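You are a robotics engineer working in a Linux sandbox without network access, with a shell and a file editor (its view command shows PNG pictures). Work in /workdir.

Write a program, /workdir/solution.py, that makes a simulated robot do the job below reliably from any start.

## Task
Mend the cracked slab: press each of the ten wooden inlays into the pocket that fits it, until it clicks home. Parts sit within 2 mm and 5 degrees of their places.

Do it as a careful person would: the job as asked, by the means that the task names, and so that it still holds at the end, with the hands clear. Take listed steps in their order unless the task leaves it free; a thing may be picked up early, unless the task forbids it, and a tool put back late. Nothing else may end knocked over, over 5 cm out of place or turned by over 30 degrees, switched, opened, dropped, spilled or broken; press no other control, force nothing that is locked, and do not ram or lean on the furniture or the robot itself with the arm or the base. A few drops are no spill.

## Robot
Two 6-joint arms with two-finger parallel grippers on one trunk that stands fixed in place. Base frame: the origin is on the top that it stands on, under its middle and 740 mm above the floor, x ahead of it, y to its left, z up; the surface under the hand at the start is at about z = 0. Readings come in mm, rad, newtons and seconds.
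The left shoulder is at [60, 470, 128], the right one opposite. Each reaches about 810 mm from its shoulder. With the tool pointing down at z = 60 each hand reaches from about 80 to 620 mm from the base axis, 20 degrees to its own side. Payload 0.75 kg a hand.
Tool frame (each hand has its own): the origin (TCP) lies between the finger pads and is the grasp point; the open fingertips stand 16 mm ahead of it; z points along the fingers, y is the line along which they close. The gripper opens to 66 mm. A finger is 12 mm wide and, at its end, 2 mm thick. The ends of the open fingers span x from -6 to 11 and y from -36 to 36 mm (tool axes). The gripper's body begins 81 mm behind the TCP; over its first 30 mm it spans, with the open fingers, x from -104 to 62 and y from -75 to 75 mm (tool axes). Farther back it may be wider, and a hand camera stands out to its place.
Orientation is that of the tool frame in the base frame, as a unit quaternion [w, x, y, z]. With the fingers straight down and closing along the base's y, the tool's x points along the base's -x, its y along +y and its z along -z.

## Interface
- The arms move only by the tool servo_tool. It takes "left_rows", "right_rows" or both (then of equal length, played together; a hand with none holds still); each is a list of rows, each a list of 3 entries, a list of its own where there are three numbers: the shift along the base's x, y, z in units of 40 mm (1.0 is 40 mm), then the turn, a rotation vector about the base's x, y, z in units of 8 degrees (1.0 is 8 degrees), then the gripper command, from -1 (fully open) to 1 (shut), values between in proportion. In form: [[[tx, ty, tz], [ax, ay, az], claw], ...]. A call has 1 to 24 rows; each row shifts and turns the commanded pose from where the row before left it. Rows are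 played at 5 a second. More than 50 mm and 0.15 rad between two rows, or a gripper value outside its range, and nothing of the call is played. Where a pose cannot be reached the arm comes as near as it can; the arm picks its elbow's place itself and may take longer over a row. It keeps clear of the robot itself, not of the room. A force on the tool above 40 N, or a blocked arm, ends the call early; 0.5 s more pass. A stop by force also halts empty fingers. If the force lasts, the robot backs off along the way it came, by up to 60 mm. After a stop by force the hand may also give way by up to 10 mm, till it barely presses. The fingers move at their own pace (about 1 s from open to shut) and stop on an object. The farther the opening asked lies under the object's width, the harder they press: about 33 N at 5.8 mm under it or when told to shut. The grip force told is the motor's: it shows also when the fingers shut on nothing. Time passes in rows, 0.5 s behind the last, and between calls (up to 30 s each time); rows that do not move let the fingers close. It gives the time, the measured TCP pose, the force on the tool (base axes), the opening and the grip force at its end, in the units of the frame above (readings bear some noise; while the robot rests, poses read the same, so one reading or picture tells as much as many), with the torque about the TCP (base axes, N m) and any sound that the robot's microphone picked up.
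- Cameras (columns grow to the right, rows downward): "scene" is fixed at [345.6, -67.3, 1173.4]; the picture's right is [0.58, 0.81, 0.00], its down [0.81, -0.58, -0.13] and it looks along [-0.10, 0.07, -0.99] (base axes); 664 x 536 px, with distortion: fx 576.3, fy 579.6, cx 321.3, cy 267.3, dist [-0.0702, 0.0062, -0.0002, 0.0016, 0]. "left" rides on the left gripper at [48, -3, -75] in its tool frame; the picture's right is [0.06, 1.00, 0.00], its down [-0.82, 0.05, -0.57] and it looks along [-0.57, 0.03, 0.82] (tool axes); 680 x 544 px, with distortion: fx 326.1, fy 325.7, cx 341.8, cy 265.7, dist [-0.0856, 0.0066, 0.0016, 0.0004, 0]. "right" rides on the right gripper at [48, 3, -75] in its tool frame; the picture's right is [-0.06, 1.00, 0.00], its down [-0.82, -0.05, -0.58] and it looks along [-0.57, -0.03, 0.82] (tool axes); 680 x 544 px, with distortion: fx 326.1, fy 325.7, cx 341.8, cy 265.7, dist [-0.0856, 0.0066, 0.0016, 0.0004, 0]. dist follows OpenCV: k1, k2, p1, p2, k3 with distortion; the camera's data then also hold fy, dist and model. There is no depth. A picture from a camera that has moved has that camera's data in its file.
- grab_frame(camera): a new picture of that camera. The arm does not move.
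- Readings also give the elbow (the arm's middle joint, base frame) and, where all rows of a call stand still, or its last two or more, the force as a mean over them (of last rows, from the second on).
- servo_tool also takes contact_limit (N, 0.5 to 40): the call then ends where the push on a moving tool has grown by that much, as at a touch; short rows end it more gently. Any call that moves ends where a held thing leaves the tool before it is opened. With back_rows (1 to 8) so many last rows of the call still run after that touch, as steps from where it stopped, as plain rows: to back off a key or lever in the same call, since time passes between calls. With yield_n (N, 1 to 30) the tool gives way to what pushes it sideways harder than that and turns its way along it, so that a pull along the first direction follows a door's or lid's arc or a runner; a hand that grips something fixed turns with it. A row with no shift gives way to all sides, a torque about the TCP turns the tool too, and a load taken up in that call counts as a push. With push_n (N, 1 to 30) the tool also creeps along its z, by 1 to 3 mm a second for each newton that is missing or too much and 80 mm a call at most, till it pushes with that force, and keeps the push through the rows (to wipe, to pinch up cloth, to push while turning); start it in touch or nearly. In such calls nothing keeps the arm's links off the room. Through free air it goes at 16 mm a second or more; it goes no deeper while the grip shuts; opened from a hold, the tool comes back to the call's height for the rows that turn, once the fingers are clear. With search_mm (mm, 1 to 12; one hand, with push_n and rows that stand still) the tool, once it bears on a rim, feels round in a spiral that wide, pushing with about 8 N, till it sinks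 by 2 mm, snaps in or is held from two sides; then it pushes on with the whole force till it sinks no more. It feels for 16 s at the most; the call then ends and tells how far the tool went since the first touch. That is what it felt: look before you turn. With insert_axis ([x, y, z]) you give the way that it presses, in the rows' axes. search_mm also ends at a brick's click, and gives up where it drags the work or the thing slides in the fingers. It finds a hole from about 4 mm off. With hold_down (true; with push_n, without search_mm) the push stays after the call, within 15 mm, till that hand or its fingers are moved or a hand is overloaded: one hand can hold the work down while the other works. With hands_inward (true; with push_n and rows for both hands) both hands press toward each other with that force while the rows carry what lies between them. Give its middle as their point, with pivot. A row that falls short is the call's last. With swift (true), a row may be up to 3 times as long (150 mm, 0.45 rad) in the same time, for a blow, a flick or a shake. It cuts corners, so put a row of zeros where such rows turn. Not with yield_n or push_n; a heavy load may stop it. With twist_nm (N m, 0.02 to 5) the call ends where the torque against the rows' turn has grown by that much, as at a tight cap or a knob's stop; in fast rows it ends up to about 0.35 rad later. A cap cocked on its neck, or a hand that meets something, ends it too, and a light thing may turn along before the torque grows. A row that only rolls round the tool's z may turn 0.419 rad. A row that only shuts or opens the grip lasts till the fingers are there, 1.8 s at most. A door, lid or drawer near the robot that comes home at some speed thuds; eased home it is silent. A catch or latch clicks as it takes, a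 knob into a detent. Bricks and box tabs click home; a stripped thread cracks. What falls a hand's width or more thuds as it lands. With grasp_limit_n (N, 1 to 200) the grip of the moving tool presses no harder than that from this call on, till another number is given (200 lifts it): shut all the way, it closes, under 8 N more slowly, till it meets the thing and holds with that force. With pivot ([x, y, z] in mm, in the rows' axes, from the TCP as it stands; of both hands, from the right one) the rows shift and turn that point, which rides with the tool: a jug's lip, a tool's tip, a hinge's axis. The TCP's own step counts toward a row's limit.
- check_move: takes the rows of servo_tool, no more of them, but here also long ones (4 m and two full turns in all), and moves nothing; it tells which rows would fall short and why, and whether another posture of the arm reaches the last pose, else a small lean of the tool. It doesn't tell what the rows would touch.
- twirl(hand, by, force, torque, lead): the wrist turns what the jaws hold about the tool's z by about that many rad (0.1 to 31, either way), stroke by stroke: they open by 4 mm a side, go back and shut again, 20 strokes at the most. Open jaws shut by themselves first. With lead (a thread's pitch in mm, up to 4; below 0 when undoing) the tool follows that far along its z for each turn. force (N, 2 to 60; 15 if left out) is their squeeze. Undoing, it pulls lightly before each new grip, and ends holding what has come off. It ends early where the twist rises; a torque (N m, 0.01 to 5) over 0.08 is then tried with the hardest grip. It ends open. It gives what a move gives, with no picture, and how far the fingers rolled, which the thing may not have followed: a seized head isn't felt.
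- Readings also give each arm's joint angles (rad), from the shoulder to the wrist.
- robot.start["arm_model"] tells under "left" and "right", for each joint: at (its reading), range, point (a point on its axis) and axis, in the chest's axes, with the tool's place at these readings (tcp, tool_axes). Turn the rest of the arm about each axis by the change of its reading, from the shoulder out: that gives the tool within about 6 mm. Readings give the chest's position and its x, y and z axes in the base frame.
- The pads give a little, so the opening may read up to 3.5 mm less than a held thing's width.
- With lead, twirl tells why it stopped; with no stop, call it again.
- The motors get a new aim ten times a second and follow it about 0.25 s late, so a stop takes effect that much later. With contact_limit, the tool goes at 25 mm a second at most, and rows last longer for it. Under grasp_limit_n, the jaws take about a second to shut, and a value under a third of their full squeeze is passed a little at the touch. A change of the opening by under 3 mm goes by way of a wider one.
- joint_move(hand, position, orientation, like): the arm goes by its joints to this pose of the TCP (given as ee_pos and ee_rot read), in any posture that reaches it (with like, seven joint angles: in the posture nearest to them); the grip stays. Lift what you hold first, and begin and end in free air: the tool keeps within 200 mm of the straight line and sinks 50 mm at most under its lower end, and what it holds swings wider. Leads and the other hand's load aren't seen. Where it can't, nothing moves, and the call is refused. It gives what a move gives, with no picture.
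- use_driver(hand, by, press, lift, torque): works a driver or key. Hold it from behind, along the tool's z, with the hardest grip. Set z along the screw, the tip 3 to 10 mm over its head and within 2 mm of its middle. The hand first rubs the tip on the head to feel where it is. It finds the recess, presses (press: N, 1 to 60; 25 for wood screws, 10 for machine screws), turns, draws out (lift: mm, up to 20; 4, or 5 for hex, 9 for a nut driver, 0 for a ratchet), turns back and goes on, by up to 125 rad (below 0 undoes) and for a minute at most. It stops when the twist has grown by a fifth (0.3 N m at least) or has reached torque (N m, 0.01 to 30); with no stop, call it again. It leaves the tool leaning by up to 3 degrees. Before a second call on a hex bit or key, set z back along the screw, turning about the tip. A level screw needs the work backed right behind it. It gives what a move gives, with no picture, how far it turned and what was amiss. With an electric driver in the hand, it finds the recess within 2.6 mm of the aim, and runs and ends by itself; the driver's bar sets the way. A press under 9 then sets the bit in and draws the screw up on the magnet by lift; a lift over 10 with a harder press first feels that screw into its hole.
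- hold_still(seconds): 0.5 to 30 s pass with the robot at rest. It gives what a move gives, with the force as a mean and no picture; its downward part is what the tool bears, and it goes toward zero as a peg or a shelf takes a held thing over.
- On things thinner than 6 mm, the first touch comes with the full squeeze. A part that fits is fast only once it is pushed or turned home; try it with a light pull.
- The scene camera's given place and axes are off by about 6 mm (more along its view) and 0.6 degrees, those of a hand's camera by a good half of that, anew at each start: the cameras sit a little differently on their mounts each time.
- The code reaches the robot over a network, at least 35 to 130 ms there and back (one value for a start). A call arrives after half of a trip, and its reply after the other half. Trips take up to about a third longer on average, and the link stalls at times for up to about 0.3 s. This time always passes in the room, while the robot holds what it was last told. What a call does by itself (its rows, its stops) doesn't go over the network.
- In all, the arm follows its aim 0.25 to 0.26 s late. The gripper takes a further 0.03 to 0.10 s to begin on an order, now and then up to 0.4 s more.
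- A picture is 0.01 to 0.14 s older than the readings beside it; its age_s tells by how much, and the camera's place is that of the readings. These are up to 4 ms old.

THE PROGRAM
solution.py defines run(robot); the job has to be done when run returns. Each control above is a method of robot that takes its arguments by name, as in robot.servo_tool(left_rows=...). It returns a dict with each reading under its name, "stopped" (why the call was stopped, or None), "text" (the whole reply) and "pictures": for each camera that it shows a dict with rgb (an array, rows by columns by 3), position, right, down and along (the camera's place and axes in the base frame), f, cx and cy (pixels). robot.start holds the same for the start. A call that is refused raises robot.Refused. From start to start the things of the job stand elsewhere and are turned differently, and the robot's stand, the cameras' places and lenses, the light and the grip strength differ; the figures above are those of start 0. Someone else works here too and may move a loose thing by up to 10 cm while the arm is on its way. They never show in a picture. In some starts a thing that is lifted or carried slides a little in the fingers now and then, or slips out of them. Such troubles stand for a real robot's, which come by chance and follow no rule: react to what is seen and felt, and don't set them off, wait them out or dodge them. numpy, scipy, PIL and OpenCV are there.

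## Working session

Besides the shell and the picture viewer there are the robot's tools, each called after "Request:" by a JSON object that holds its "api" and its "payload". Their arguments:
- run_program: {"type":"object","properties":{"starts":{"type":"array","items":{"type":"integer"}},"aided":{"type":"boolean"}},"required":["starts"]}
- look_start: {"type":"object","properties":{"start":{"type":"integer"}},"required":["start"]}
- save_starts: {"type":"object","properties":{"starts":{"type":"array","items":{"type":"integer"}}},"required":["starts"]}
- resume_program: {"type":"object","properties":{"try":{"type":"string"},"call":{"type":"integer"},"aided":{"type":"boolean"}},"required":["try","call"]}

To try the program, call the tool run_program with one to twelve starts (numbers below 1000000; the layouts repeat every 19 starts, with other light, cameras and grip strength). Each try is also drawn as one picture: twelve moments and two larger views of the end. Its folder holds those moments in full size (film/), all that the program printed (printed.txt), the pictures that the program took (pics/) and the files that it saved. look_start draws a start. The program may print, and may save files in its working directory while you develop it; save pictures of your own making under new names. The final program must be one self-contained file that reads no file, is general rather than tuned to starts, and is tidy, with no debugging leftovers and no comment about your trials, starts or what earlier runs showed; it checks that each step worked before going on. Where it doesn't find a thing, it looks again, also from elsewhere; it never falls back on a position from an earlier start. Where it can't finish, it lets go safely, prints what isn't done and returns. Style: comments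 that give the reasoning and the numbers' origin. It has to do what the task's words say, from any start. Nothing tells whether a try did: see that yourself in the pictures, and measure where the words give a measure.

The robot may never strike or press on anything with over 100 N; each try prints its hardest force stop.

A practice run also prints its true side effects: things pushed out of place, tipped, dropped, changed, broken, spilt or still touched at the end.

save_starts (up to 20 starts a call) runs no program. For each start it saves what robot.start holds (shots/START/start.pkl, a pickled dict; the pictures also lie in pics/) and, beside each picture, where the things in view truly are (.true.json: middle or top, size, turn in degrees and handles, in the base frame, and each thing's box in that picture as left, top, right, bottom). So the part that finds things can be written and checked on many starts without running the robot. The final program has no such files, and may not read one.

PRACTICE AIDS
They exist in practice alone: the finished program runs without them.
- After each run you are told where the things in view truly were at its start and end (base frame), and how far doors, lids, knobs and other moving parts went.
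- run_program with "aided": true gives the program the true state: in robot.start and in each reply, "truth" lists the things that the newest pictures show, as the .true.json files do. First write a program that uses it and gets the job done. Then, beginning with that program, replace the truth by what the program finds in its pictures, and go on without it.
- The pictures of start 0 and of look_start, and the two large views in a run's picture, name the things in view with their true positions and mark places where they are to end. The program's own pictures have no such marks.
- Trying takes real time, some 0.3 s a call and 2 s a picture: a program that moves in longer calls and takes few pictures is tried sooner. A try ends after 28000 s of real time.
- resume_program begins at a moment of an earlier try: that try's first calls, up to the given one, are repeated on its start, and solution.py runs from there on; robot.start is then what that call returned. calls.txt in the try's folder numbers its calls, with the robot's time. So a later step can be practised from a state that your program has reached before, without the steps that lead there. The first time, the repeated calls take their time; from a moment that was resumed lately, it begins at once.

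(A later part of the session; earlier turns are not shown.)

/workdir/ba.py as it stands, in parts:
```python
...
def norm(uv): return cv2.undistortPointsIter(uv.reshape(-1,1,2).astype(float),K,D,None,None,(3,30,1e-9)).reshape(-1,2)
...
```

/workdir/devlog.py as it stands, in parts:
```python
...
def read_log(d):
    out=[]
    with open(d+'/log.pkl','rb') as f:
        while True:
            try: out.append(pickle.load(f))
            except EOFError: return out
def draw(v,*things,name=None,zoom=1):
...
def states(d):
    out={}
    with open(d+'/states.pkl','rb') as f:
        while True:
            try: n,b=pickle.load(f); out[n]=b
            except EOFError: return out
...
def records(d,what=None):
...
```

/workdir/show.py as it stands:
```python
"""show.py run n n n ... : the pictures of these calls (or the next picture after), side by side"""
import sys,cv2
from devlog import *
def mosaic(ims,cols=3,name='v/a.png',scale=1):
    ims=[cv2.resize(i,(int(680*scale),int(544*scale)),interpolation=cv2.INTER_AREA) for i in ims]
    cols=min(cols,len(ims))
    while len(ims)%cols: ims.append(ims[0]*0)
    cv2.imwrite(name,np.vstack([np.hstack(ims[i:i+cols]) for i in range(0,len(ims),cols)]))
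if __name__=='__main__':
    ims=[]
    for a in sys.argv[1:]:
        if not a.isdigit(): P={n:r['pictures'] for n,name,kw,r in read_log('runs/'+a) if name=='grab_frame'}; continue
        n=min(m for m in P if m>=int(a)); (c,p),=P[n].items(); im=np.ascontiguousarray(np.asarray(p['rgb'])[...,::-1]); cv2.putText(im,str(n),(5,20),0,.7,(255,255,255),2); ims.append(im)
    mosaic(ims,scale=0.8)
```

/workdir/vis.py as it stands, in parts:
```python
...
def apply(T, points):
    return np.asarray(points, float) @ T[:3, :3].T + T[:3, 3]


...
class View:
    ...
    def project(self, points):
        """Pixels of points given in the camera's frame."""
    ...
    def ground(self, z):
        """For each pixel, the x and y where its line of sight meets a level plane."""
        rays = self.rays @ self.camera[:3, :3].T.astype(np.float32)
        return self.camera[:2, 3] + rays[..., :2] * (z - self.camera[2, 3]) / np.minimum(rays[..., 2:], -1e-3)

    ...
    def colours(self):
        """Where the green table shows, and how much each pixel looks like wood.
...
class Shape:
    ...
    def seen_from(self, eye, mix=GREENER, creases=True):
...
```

View /workdir/v/a.png

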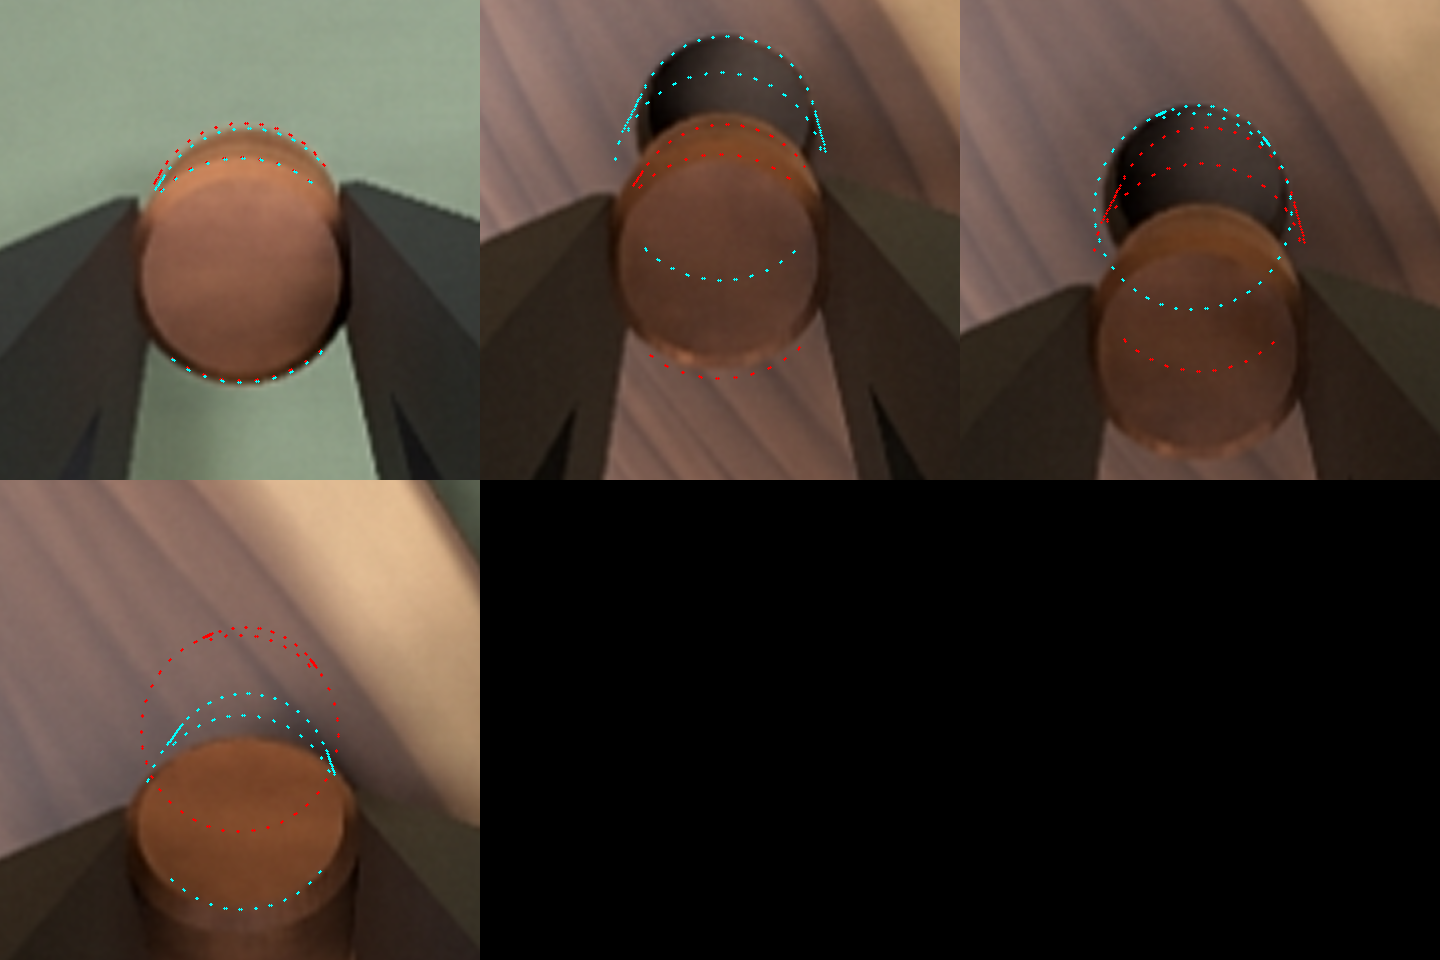

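```bash
cd /workdir && cat > ti.py <<'EOF'
"""identify records: ti.py run [calls to draw]"""
from devlog import *
from job import *
import sys
d='runs/'+sys.argv[1]; want=list(map(int,sys.argv[2:]))
L={n:r for n,name,kw,r in read_log(d)}
ims=[]
for r in records(d,['identify']):
    v,n=r['view'],r['n']
    near=min((t for t in L[n].get('truth',[]) if 'inlay' in t['name']),key=lambda t:np.linalg.norm(np.array(t['centre'][:2])-r['xy'][:2]),default=None)
    fit,k=max(r['fits'],key=lambda p:p[0].share*p[0].count)
    print(n,near and (near['size'],near['centre'],near['yaw'],near['tilt']),'|',k.name,'%.2f %d'%(fit.share,fit.count),six(v.camera@fit.T@MIDDLE)/U)
    if n in want:
        fit,k=[p for p in r['fits'] if p[1].name=='round 16'][0] if any(p[1].name=='round 16' for p in r['fits']) else (fit,k)
        S=FLIP if inv(fit.T)[2,3]<11 else np.eye(4)
        im=draw(v,(fit.T@S,SHAPES[k].seen_from(inv(fit.T@S)[:3,3])),zoom=5); c=(v.project(apply(fit.T,MIDDLE[:3,3]))*5).astype(int)
        im=np.pad(im,((240,240),(240,240),(0,0))); ims.append(im[c[1]:c[1]+480,c[0]:c[0]+480])
if ims:
    while len(ims)%3: ims.append(ims[0]*0)
    cv2.imwrite('v/a.png',np.vstack([np.hstack(ims[i:i+3]) for i in range(0,len(ims),3)]))
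EOF
python ti.py 022_start106 83 240 251 258 296 319
```

```text
83 ([16.0, 16.0, 22.0], [303.0, -456.0, 8.0], -131.0, 90) | butterfly 80 0.60 100 [ 317.9 -452.7   40.6  -32.6   90.1   45.4]
94 ([16.0, 16.0, 22.0], [303.0, -456.0, 8.0], -131.0, 90) | butterfly 80 0.22 66 [ 341.1 -460.1    8.2   -0.7    0.6  170.7]
241 ([16.0, 16.0, 22.0], [303.0, -456.0, 8.0], -131.0, 90) | round 16 0.60 87 [ 315.5 -452.9    8.2   41.3  104.4  106.8]
251 ([16.0, 16.0, 22.0], [303.0, -456.0, 8.0], -131.0, 90) | round 16 0.59 87 [ 316.  -453.     7.5   34.   104.6  102.8]
258 ([16.0, 16.0, 22.0], [303.0, -456.0, 8.0], -131.0, 90) | round 16 0.59 85 [ 310.5 -449.1    9.8   44.7  103.6  106.6]
266 ([16.0, 16.0, 22.0], [303.0, -456.0, 8.0], -131.0, 90) | round 16 0.60 87 [ 315.1 -451.9    8.1   -0.9  100.1   76.6]
275 ([16.0, 16.0, 22.0], [303.0, -456.0, 8.0], -131.0, 90) | round 16 0.57 82 [ 310.1 -449.1    9.5   35.7  103.7  101. ]
282 ([16.0, 16.0, 22.0], [303.0, -456.0, 8.0], -131.0, 90) | round 16 0.60 86 [ 310.8 -449.2    8.8   41.7  103.4  105. ]
289 ([16.0, 16.0, 22.0], [303.0, -456.0, 8.0], -131.0, 90) | round 16 0.57 85 [ 315.6 -452.5    8.2   34.7  104.4  103. ]
297 ([16.0, 16.0, 22.0], [303.0, -456.0, 8.0], -131.0, 90) | round 16 0.57 82 [ 317.9 -450.8   12.5   44.5  127.3   82.2]
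305 ([16.0, 16.0, 22.0], [303.0, -456.0, 8.0], -131.0, 90) | round 16 0.58 84 [ 311.3 -446.1   12.2   46.9  128.9   79.3]
312 ([16.0, 16.0, 22.0], [303.0, -456.0, 8.0], -131.0, 90) | round 16 0.55 79 [ 310.3 -460.1   11.5   12.2   74.9  103. ]
319 ([16.0, 16.0, 22.0], [303.0, -456.0, 8.0], -131.0, 90) | round 16 0.94 141 [ 311.6 -453.9    6.8   85.    39.6   38.6]
354 None | round 30 0.65 96 [ 480.1 -461.7   11.3   84.    43.5   35.6]
380 None | round 30 0.27 40 [225.5  24.5  15.3  83.5 -21.6  21.7]
```

View /workdir/v/a.png

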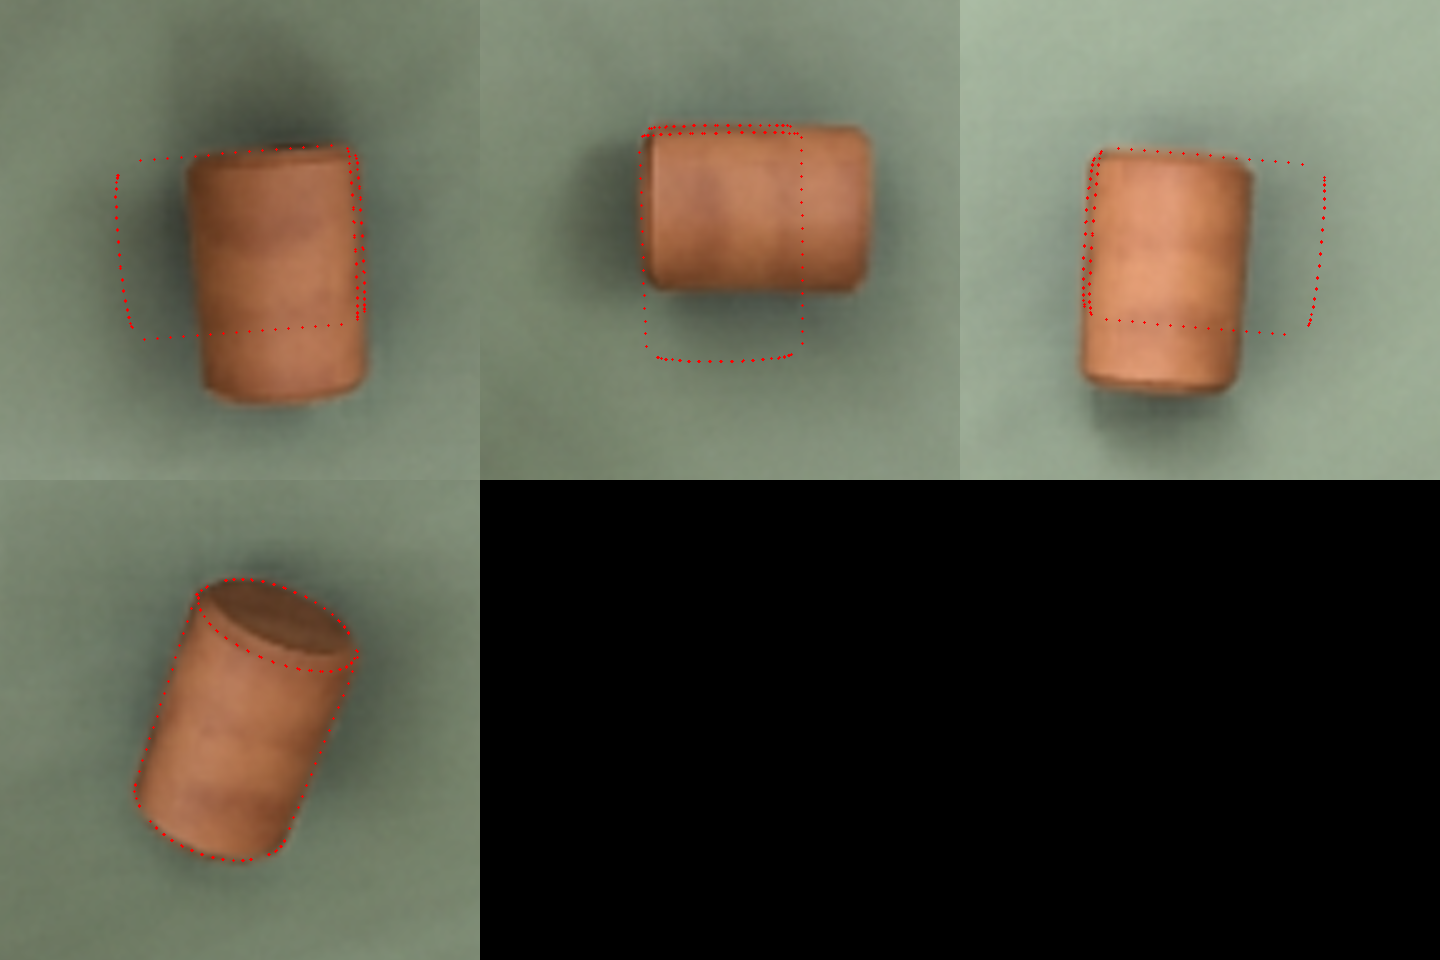

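```bash
cd /workdir && awk '/^pick round 30 right 1.3/,/^pick butterfly 40 right 0.0 \[212.1/' runs/022_start106/printed.txt | cut -c1-260 | grep -v "^      "; cat > t8.py <<'EOF'
from devlog import *
from job import *
d='runs/022_start106'
L=read_log(d); S=states(d); job=pickle.loads(S[21])
ims=[]
for n,name,kw,r in L:
    if name=='grab_frame' and 'scene' in r['pictures']:
        v=View(r['pictures']['scene']); v.camera=job.scene_camera
        b=np.percentile(v.ground(0)[v.colours[0]],(0.3,99.7),axis=0); print(n,b.ravel())
        if b[1,0]>770 or n<25:
            im=v.rgb[...,::-1].astype('u1').copy(); im[v.colours[0]]//=2; ims.append(im)
cv2.imwrite('v/b.png',np.hstack(ims[-2:]))
EOF
python t8.py; python show.py 022_start106 354 377 379
```

```text
pick round 30 right 1.3 [ 468.6 -459.2   11. ] call 352
  examine round 30 0.36 46 [ 9.2  1.3 -5.4  1.4  1.2 -0. ]
  identify butterfly 56 0.57 94 [ 491.1 -449.4   28.8 -101.5   23.7   97.7]
  identify round 30 0.65 96 [ 480.1 -461.7   11.3   84.    43.5   35.6]
  refit 0.57 81 [ 1.8  1.5 -5.  -1.8 -2.2  0.1]
Trying again: the round 30 is not where it was
  scene slab 0.88 [-0.9  0.8  0.2  0.   0.   0. ]
survey [('b40', 283, 273), ('b88', 503, -441), ('b48', 248, -192), ('b56', 650, -138), ('b72', 158, 315), ('b40', 176, 289), ('b56', 748, 349), ('r30', 747, 397), ('b40', 748, 539), ('r30', 446, 367)]
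pick butterfly 40 left 9.0 [283.  273.3  11. ] call 361
  examine butterfly 40 0.81 158 [ 1.1  0.5 -0.6  0.9 -1.2  0.2]
  refit 0.84 163 [ 0.5 -0.4  0.8  0.6  1.1 -0.1]
  shut 10.4 7.9
  held 0.97 96 [-0.4 -0.2  1.3 -0.2 -1.4 -0.1]
deliver butterfly 40 inf 13.0
  set down [ 211.4   36.5    0.    -0.    -0.  -160. ] [ 1.2 -1.3 -0.7 -0.3  0.1  0.1] [ 0.  -0.4  9. ]
pick butterfly 40 right 0.0 [212.6  35.1  11. ] call 375
  examine butterfly 40 0.76 150 [-2.2 -0.6 -3.5 -0.5  3.3  1.5]
  examine butterfly 48 0.83 189 [-11.   -2.2 -31.4  -0.9   7.3   1.2]
  examine butterfly 56 0.55 129 [  2.2  -0.3 -13.7   1.2   0.3  -1.4]
  identify round 30 0.27 40 [225.5  24.5  15.3  83.5 -21.6  21.7]
Trying again: the inlay is not where it was
  scene slab 0.88 [-0.1  0.1  0.3  0.   0.   0. ]
survey [('b88', 503, -441), ('b48', 248, -192), ('b56', 650, -138), ('b72', 156, 316), ('b56', 748, 349), ('r30', 747, 397), ('b40', 748, 539), ('r30', 446, 367), ('b40', 212, 37)]
pick butterfly 40 right 0.0 [212.1  36.7  11. ] call 386
1 [ -41.5 -695.   754.1  599.1]
21 [ -41.  -694.   754.1  598.1]
75 [ -40.9 -692.3  754.2  598.3]
91 [ -41.  -693.9  753.9  598.2]
92 [ -41.  -693.9  754.3  598. ]
160 [ -41.1 -694.   754.1  597.6]
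216 [ -40.9 -694.2  754.1  598. ]
249 [ -40.9 -693.9  754.2  598.2]
256 [ -40.9 -693.8  753.9  598.2]
263 [ -40.9 -693.9  753.9  598.1]
273 [ -40.9 -693.8  754.1  598.3]
280 [ -41.  -693.9  754.   598.4]
287 [ -40.9 -693.8  754.   598.2]
294 [ -40.9 -693.8  754.   598.2]
303 [ -41.1 -694.1  754.2  598.3]
310 [ -41.  -694.   754.1  598.3]
317 [ -40.9 -693.8  754.   598.3]
361 [ -40.9 -694.   754.1  598.3]
386 [ -40.9 -694.   753.7  598. ]
467 [ -41.1 -693.9  754.1  597.9]
```

View /workdir/v/b.png

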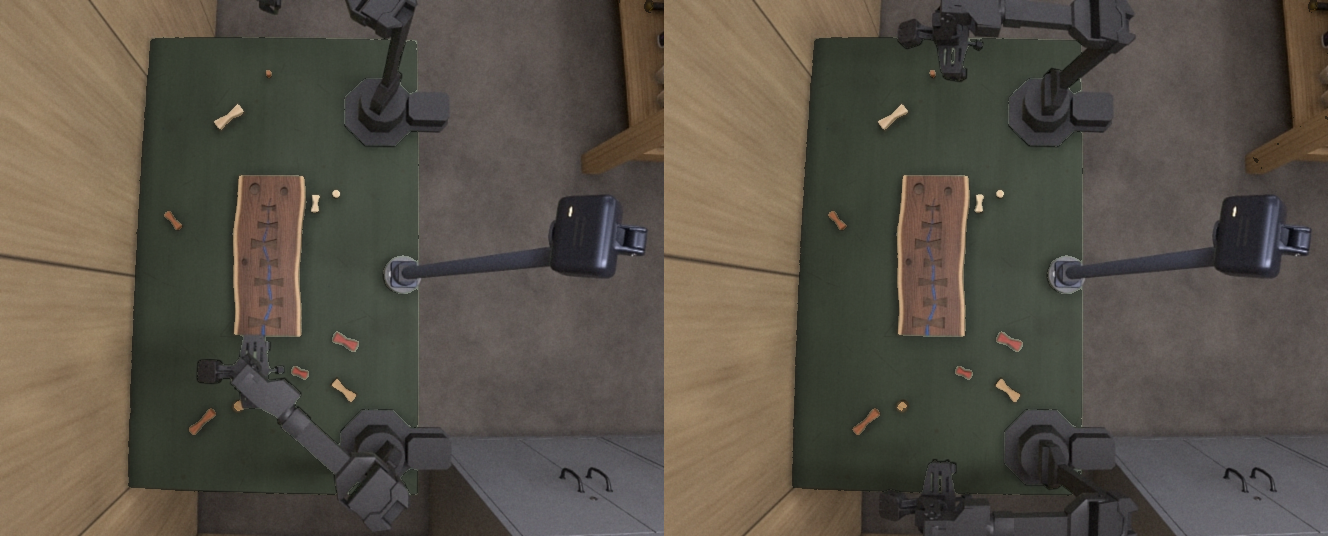

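View /workdir/v/a.png

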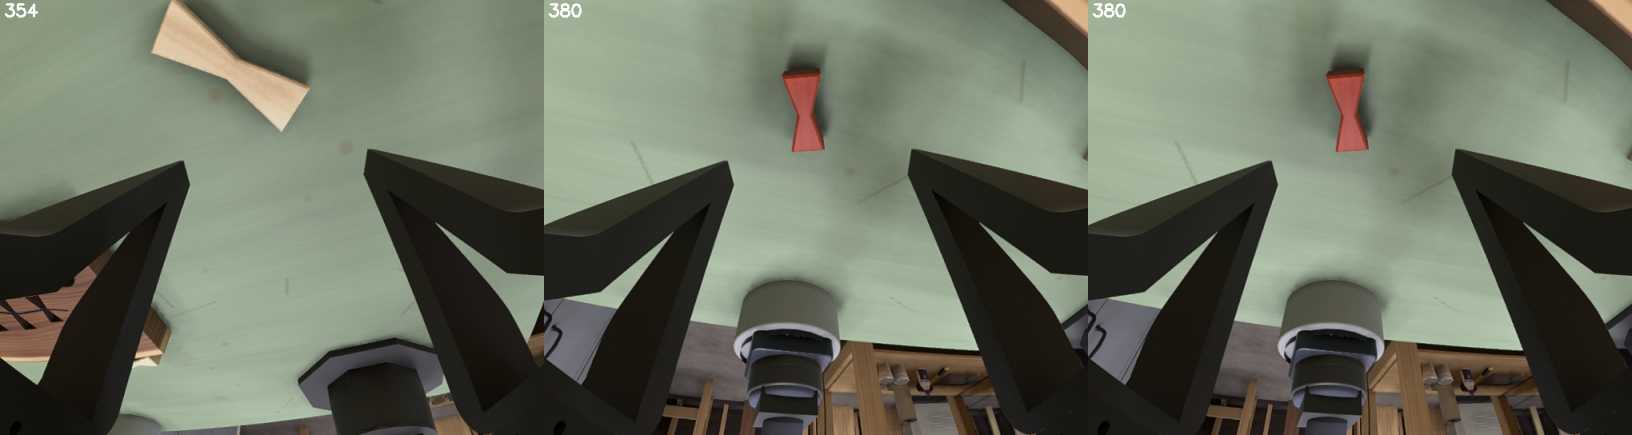

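```bash
cd /workdir && cat runs/02[02]_start*/printed.txt | awk '/^  examine/{k=$2" "$3; s[k]=s[k]" "$4} END{for(k in s) print k, s[k]}' | sort; cat > t8.py <<'EOF'
from devlog import *
from job import *
d='runs/022_start106'
ims=[]
for r in records(d,['refit']):
    if r['kind'].name=='butterfly 40':
        v,fit,k=r['view'],r['fit'],r['kind']; print(r['n'],fit.share,fit.count)
        im=draw(v,(fit.T,SHAPES[k].seen_from(inv(fit.T)[:3,3])),zoom=5); c=(v.project(apply(fit.T,MIDDLE[:3,3]))*5).astype(int)
        im=np.pad(im,((400,400),(400,400),(0,0))); ims.append(im[c[1]:c[1]+800,c[0]:c[0]+800])
cv2.imwrite('v/a.png',np.hstack(ims[:2]))
EOF
python t8.py
```

```text
butterfly 40  True True True True True True True True True True True 0.81 0.76 0.87 0.99 0.98 0.86
butterfly 48  True True True False True True True True True False True 0.97 0.83 1.00 1.00 0.99 1.00 0.98 0.98
butterfly 56  True True True True True True True 1.00 0.55 1.00 0.97 1.00 1.00 0.98 1.00
butterfly 64  True True True True True True True True 0.94 0.86 0.89 0.99
butterfly 72  True True True True True True True True True True 1.00 0.91 1.00 1.00 1.00
butterfly 80  True True True True True True True True 1.00 1.00 0.99
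butterfly 88  True True True True True True True True True True True True True True True 1.00 0.99 0.99 0.99 0.98 1.00 1.00
round 16  True True True True True True True True 1.00 0.48 0.35 0.33 0.35 0.34 0.42 0.33 0.38 0.39 0.38 0.49 0.33 0.54 1.00 1.00 1.00 1.00 1.00
round 22  True True True True True True 1.00 1.00 1.00 1.00
round 30  True True True True True True True True True 0.31 0.23 1.00 0.15 0.15 0.15 0.12 0.12 0.15 0.15 0.28 0.25 0.34 0.23 0.36 1.00 0.99 1.00 1.00 1.00 0.99 1.00
366 0.8402061855670103 163
390 0.8666666666666667 169
```

View /workdir/v/a.png

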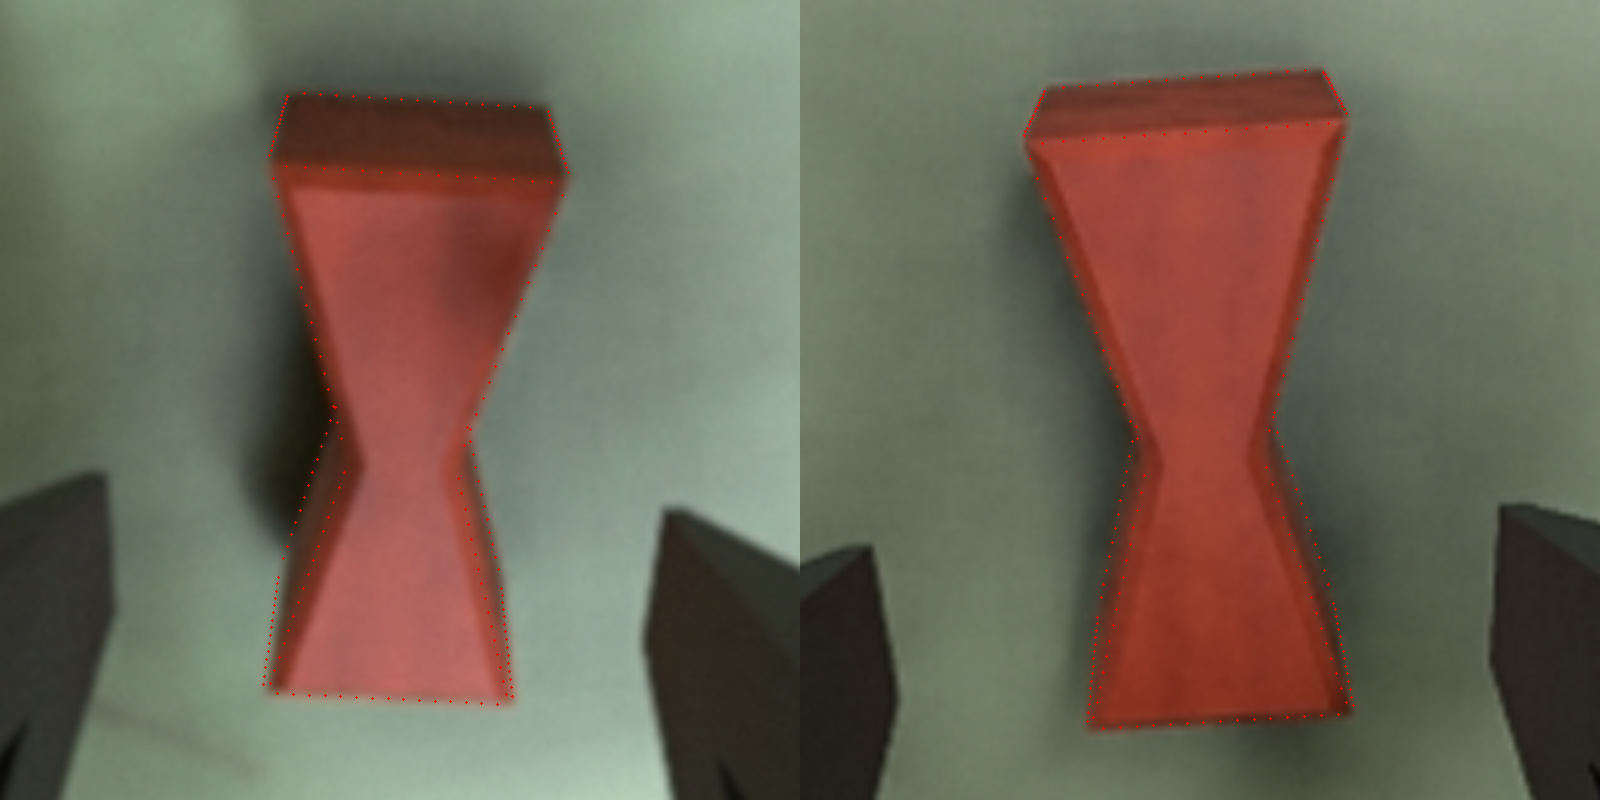

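```bash
cd /workdir && cat runs/02[02]_start*/printed.txt | awk '/^  still/{printf "%s ", $2}' | tr ' ' '\n' | sort -n | head -40 | tr '\n' ' '; echo; cat runs/02[02]_start*/printed.txt | grep -c "^  still"; cat runs/02[02]_start*/printed.txt | grep -c "^  down"; cat runs/02[02]_start*/printed.txt | grep -B5 "^  searched" | grep "hover\|down\|searched" | cut -c1-70 | paste - - - | head -40; cat runs/02[02]_start*/printed.txt | grep "^deliver" | awk '{print $NF}' | sort -n | tr '\n' ' '
```

```text
0.21 0.24 0.25 0.34 0.34 0.34 0.39 0.43 0.44 0.44 0.50 0.51 0.54 0.55 0.57 0.58 0.58 0.63 0.65 0.67 0.68 0.68 0.69 0.73 0.73 0.73 0.76 0.77 0.78 0.79 0.81 0.81 0.82 0.82 0.84 0.84 0.85 0.86 0.87 0.88 
197
95
  hover [ 0.  -0.3  1.8 -0.1  0.3 -0.4]	  down [-0.1  1.  -2.1  0.5  0.4 -0.5] [ 0.1 -1.6  4.2]	  searched [ 1.1  1.  -8.3  0.5  0.4 -0.5]
  hover [ 0.2 -0.   4.1  0.1  0.4 -0.4]	  down [ 3.1  1.9 -0.6  0.4 -0.3 -0.3] [ 2.6  1.8 11.5]	  searched [  0.9   0.2 -12.5   1.3  -0.9  -0. ]
  hover [-0.1  1.2  1.1  0.6 -0.4 -0.4]	  down [ 0.3  0.5 -4.2 -0.2 -0.8 -0.2] [ 3.9 -3.   4.3]	  searched [ -1.6   0.1 -12.8  -0.1  -0.2  -0.3]
  hover [ 0.8  0.1  2.6  0.1 -0.2 -0.2]	  down [ 0.3 -0.2 -0.9 -0.2  0.2 -0.1] [-3.5 -1.7 10.4]	  searched [ -0.2  -0.5 -12.2  -1.2   1.8  -0. ]
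  hover [ 0.2 -1.9  3.7 -0.9 -0.2  1.2]	  down [-1.1  0.5 -2.7 -0.  -0.3  0.6] [-2.1 -0.1 10.6]	  searched [ -0.2   0.2 -11.9  -0.   -0.4   0.7]
  hover [ 0.  -0.4  3.3 -1.   0.1 -0.2]	  down [-0.9 -0.3 -3.3 -0.4  0.2 -0.2] [-5.  -6.5  4.1]	  searched [  2.9   1.  -16.7  -1.5   0.8   1. ]
  hover [ 0.8 -0.4  2.2 -0.4 -0.4  0. ]	  down [ 0.3  1.  -2.8  0.4 -0.1 -0.3] [ 3.5 -8.4  1.6]	  searched [  0.1   1.3 -12.6   1.2   0.3  -0. ]
  hover [ 0.1 -0.7  3.   0.2  0.3 -0.3]	  down [-0.3  1.7 -0.6  0.6  0.2 -0. ] [-0.7  2.8  5. ]	  searched [ -0.5   1.3 -11.4   0.7   0.2  -0.1]
  hover [ 0.1 -0.7  2.5 -0.7 -0.2 -0.2]	  down [-0.7  1.3 -2.8  0.1  0.3 -0.1] [0.5 0.9 2.9]	  searched [ -0.9   1.  -11.4   0.3   0.7  -0.2]
  hover [-0.3  0.7  2.3  0.4 -0.1  0.1]	  down [-0.   0.3 -4.9  0.7  0.3 -0.2] [ 1.2 -2.4  2.2]	  searched [ -0.6   0.8 -12.2   0.9   0.6  -0.2]
  hover [-0.5 -0.3  3.5  0.  -0.1  0.1]	  down [ 1.   1.  -1.7  0.2 -0.5  0.1] [-0.8 -2.3  9.9]	  searched [  0.4   0.3 -12.2   0.4  -0.6   0. ]
  hover [ 0.7  0.1  3.6  0.2 -0.2 -0.1]	  down [-1.4  1.1 -4.7 -0.2  0.2 -0.1] [-1.3 -1.8  1.3]	  searched [ -1.6   0.7 -12.3  -0.3   0.3  -0. ]
  hover [-0.1 -0.8  4.  -0.6 -0.6 -0. ]	  down [ 1.2 -2.2  0.5 -0.8 -0.7  0.1] [-3.7  2.4  2.5]	  searched [  0.6   0.1 -11.8  -1.6  -1.3  -0.2]
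  hover [-0.1  0.1  3.5  0.5  0.1 -0. ]	  down [-0.5  0.  -1.5  0.6 -0.   0.2] [-1.5 -3.   7.5]	  searched [  0.3   0.7 -12.    0.6  -0.    0.2]
  hover [-0.2  0.3  1.8 -0.  -0.3 -0.1]	  down [-0.4  0.8 -4.5 -0.   0.1  0.1] [2.2 0.6 3.5]	  searched [  5.8   6.2 -12.   -2.1   2.1   0.3]
  hover [0.4 0.1 3.1 0.1 0.  0.1]	  down [ 0.9 -2.  -0.4 -0.5 -0.4 -0.3] [ 0.5 -0.1 16. ]	  searched [  1.1  -0.9 -13.9  -1.1   0.6  -0.6]
  hover [ 0.2 -0.2  2.2  0.4  0.2  0.2]	  down [ 0.1 -0.5 -3.2  0.1  0.4  0.3] [-3.9  5.7  0.4]	  searched [ -0.5  -0.6 -12.   -0.2   0.1   0.1]
  hover [ 0.4  0.6  1.9  0.1  0.2 -0.1]	  down [ 0.1 -0.1 -3.3  0.   0.5 -0.3] [ 0.1 -2.3  3. ]	  searched [ -1.1  -0.2 -11.8  -0.    1.   -0.3]
  hover [-0.3  1.3  0.5  0.5  0.4  0.6]	  down [-0.3  0.5 -1.  -0.1  0.5  0.3] [1.5 1.4 5.9]	  searched [ -1.6  -0.3 -12.1  -0.8   0.6   0.3]
  hover [-0.2  0.4  4.   0.2 -0.3  0.3]	  down [ 0.3 -1.1 -1.4 -0.5 -0.7 -0. ] [-0.4 -0.5  7.3]	  searched [  0.4  -0.3 -12.   -0.9  -0.7  -0. ]
  hover [ 0.5 -0.5  3.6  0.1  0.3  0.3]	  down [ 0.7 -0.4 -2.  -0.3 -0.1  0.2] [ 0.6 -0.3 14.8]	  searched [  0.5   0.3 -11.5  -0.1  -1.2   0.2]
  hover [ 0.4 -0.2  3.2  0.9 -0.4  0.4]	  down [ 0.2  0.3 -1.   0.7 -0.5  0.3] [-3.4 -3.6 10.2]	  searched [ -0.3  -0.1 -11.8   0.2  -0.2   0.3]
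  hover [0.  0.8 3.2 0.6 0.3 0. ]	  down [ 0.1 -1.7 -1.3 -0.2  0.6  0.4] [-0.2  1.3  3.3]	  searched [ 2.4 -1.9 -8.5 -0.3  0.4  0.5]
  hover [ 0.4  0.5  2.6  0.9 -0.2  0.3]	  down [ 2.3 -0.6 -0.3  0.5 -0.6  0. ] [-0.3 -0.6  6.9]	  searched [ -0.7   0.2 -10.2   0.5  -1.4  -0.3]
  hover [ 1.1  0.2  3.1  0.1 -1.   0.1]	  down [ 0.5 -1.  -0.9 -0.3 -0.9 -0.1] [ 1.1 -0.4  8. ]	  searched [  1.    0.  -12.    0.1  -0.4   0.1]
  hover [ 0.5 -0.3  3.5 -0.4 -0.2 -0. ]	  down [ 0.7 -0.1 -1.2 -0.7 -0.7 -0.1] [-4.2  3.2 12.4]	  searched [  0.1   0.1 -11.4  -0.2  -0.1   0. ]
  hover [ 0.4  0.2  1.7 -0.2 -0.6 -0.4]	  down [-2.1  0.3 -2.2 -0.2  0.6 -0.5] [ 7.  -7.   2.5]	  searched [-0.2  0.1 -7.2  0.2  3.1  0.2]
  hover [-0.1 -0.4  2.5 -0.1  0.4  0.3]	  down [ 0.3  0.3 -4.8 -0.6  0.   0.4] [0.1 0.3 1.7]	  searched [  0.1  -0.  -12.1  -0.6   0.    0.2]
  hover [ 0.3  0.3  3.2 -0.   0.1 -0.3]	  down [ 1.8  1.2 -2.4  0.3 -0.2 -0. ] [ 0.1 -1.4  9.6]	  searched [  2.3   0.3 -13.7   0.1  -0.3   0.1]
  hover [-0.2 -0.7  2.5 -0.4  0.3  0.2]	  down [ 0.3 -0.4 -0.6 -0.6  0.3  0.2] [1.1 0.  5.6]	  searched [  0.2   0.6 -12.3  -1.3   1.1  -0. ]
  hover [-0.4  0.4  2.5  0.  -0.1 -0.2]	  down [ 0.4 -0.1 -2.6 -0.  -0.5 -0.1] [ 1.9 -2.   2. ]	  searched [  1.    0.  -12.1  -0.   -1.   -0.1]
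  hover [-0.   0.7  2.9  0.2 -0.2  0.1]	  down [ 0.8  1.  -1.9  0.3 -0.4  0.1] [-0.1 -0.5  6.9]	  searched [  0.2   0.3 -12.7   0.   -0.1  -0.1]
  hover [ 0.  -0.2  2.1 -0.4  0.3 -0.2]	  down [ 0.4  1.  -2.9  0.1  0.2 -0.3] [ 0.2 -1.1  3. ]	  searched [ -0.3   1.2 -12.1   0.5   0.5  -0.3]
  hover [ 0.5 -0.1  1.5  0.3 -0.4  0.4]	  down [ 0.2 -0.1 -0.7 -0.2  0.2  0.3] [4.4 6.2 4.2]	  searched [ -1.5  -1.5 -12.3  -2.4   2.4   0.1]
  hover [-0.6  0.2  2.9 -0.1  0.2  0.2]	  down [ 1.5  1.7 -0.1  0.4 -0.3  0.2] [-1.5 -0.4 14.9]	  searched [-3.5  0.7 -9.5 -0.   0.5  0.9]
  hover [ 0.3  0.1  2.1  0.1 -0.5  0.1]	  down [-1.9 -0.  -4.   0.6  0.2 -0.1] [ 2.1 -3.9  4.1]	  searched [ -1.6   1.8 -11.7   0.4  -0.2  -1. ]
  hover [ 0.7 -0.7  2.7 -0.6 -0.1 -0.3]	  down [ 2.2  0.6 -1.3 -0.5 -0.8  0.2] [ 0.3 -1.   4.2]	  searched [  1.1  -0.1 -13.4  -0.7   1.    0. ]
  hover [-0.  -0.4  2.1  0.1  0.3 -0.2]	  down [ 1.3  0.8 -1.3  0.4 -0.2  0. ] [-0.1  0.3  9.1]	  searched [  0.1   0.3 -12.5   0.4  -0.2   0.1]
  hover [-0.4 -0.   3.7 -0.2 -0.4 -0.2]	  down [-3.8 -0.2 -0.1 -0.   0.8  0.3] [ 2.6 -4.7  9.5]	  searched [ 1.8 -0.4 -8.4 -0.8  2.1  1.1]
  hover [-0.  -0.1  3.1 -0.5 -0.4  0.1]	  down [ 0.4 -0.8 -1.3 -0.4 -0.4  0. ] [-1.5  4.4  6.8]	  searched [ -0.1   0.4 -11.8  -0.1  -0.4   0. ]
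5.1 5.4 5.4 6.0 7.1 7.2 8.5 10.4 10.8 11.1 12.0 12.3 12.3 12.3 12.3 12.3 12.4 12.5 12.5 12.5 12.6 12.6 12.8 12.8 12.8 12.9 12.9 12.9 13.0 13.0 13.0 13.0 13.0 13.0 13.0 13.0 13.0 13.2 13.2 13.2 13.3 13.3 13.3 13.3 13.4 13.4 13.4 13.4 13.4 13.4 13.4 13.4 13.4 13.5 13.5 13.5 13.5 13.5 13.5 13.5 13.5 13.5 13.5 13.6 13.6 13.6 13.6 13.6 13.6 13.6 13.7 13.7 13.7 13.7 13.7 13.7 13.8 13.8 13.8 13.9 13.9 13.9 13.9 13.9 13.9 13.9 14.0 14.0 14.0 14.1 14.1 14.1 14.2 14.2 14.2 14.2 14.2 14.3 14.3 14.3 14.3 14.3 14.4 14.4 14.4 14.4 14.4 14.5 14.5 14.5 14.5 14.5 14.7 14.7 14.8 14.8 14.8 14.8 14.9 14.9 14.9 15.0 15.0 15.1 15.2 15.2 15.2 15.3 15.4 15.4 15.7 15.8 15.8 15.8 16.0 16.3 17.8 18.3 28.4 31.3 
```

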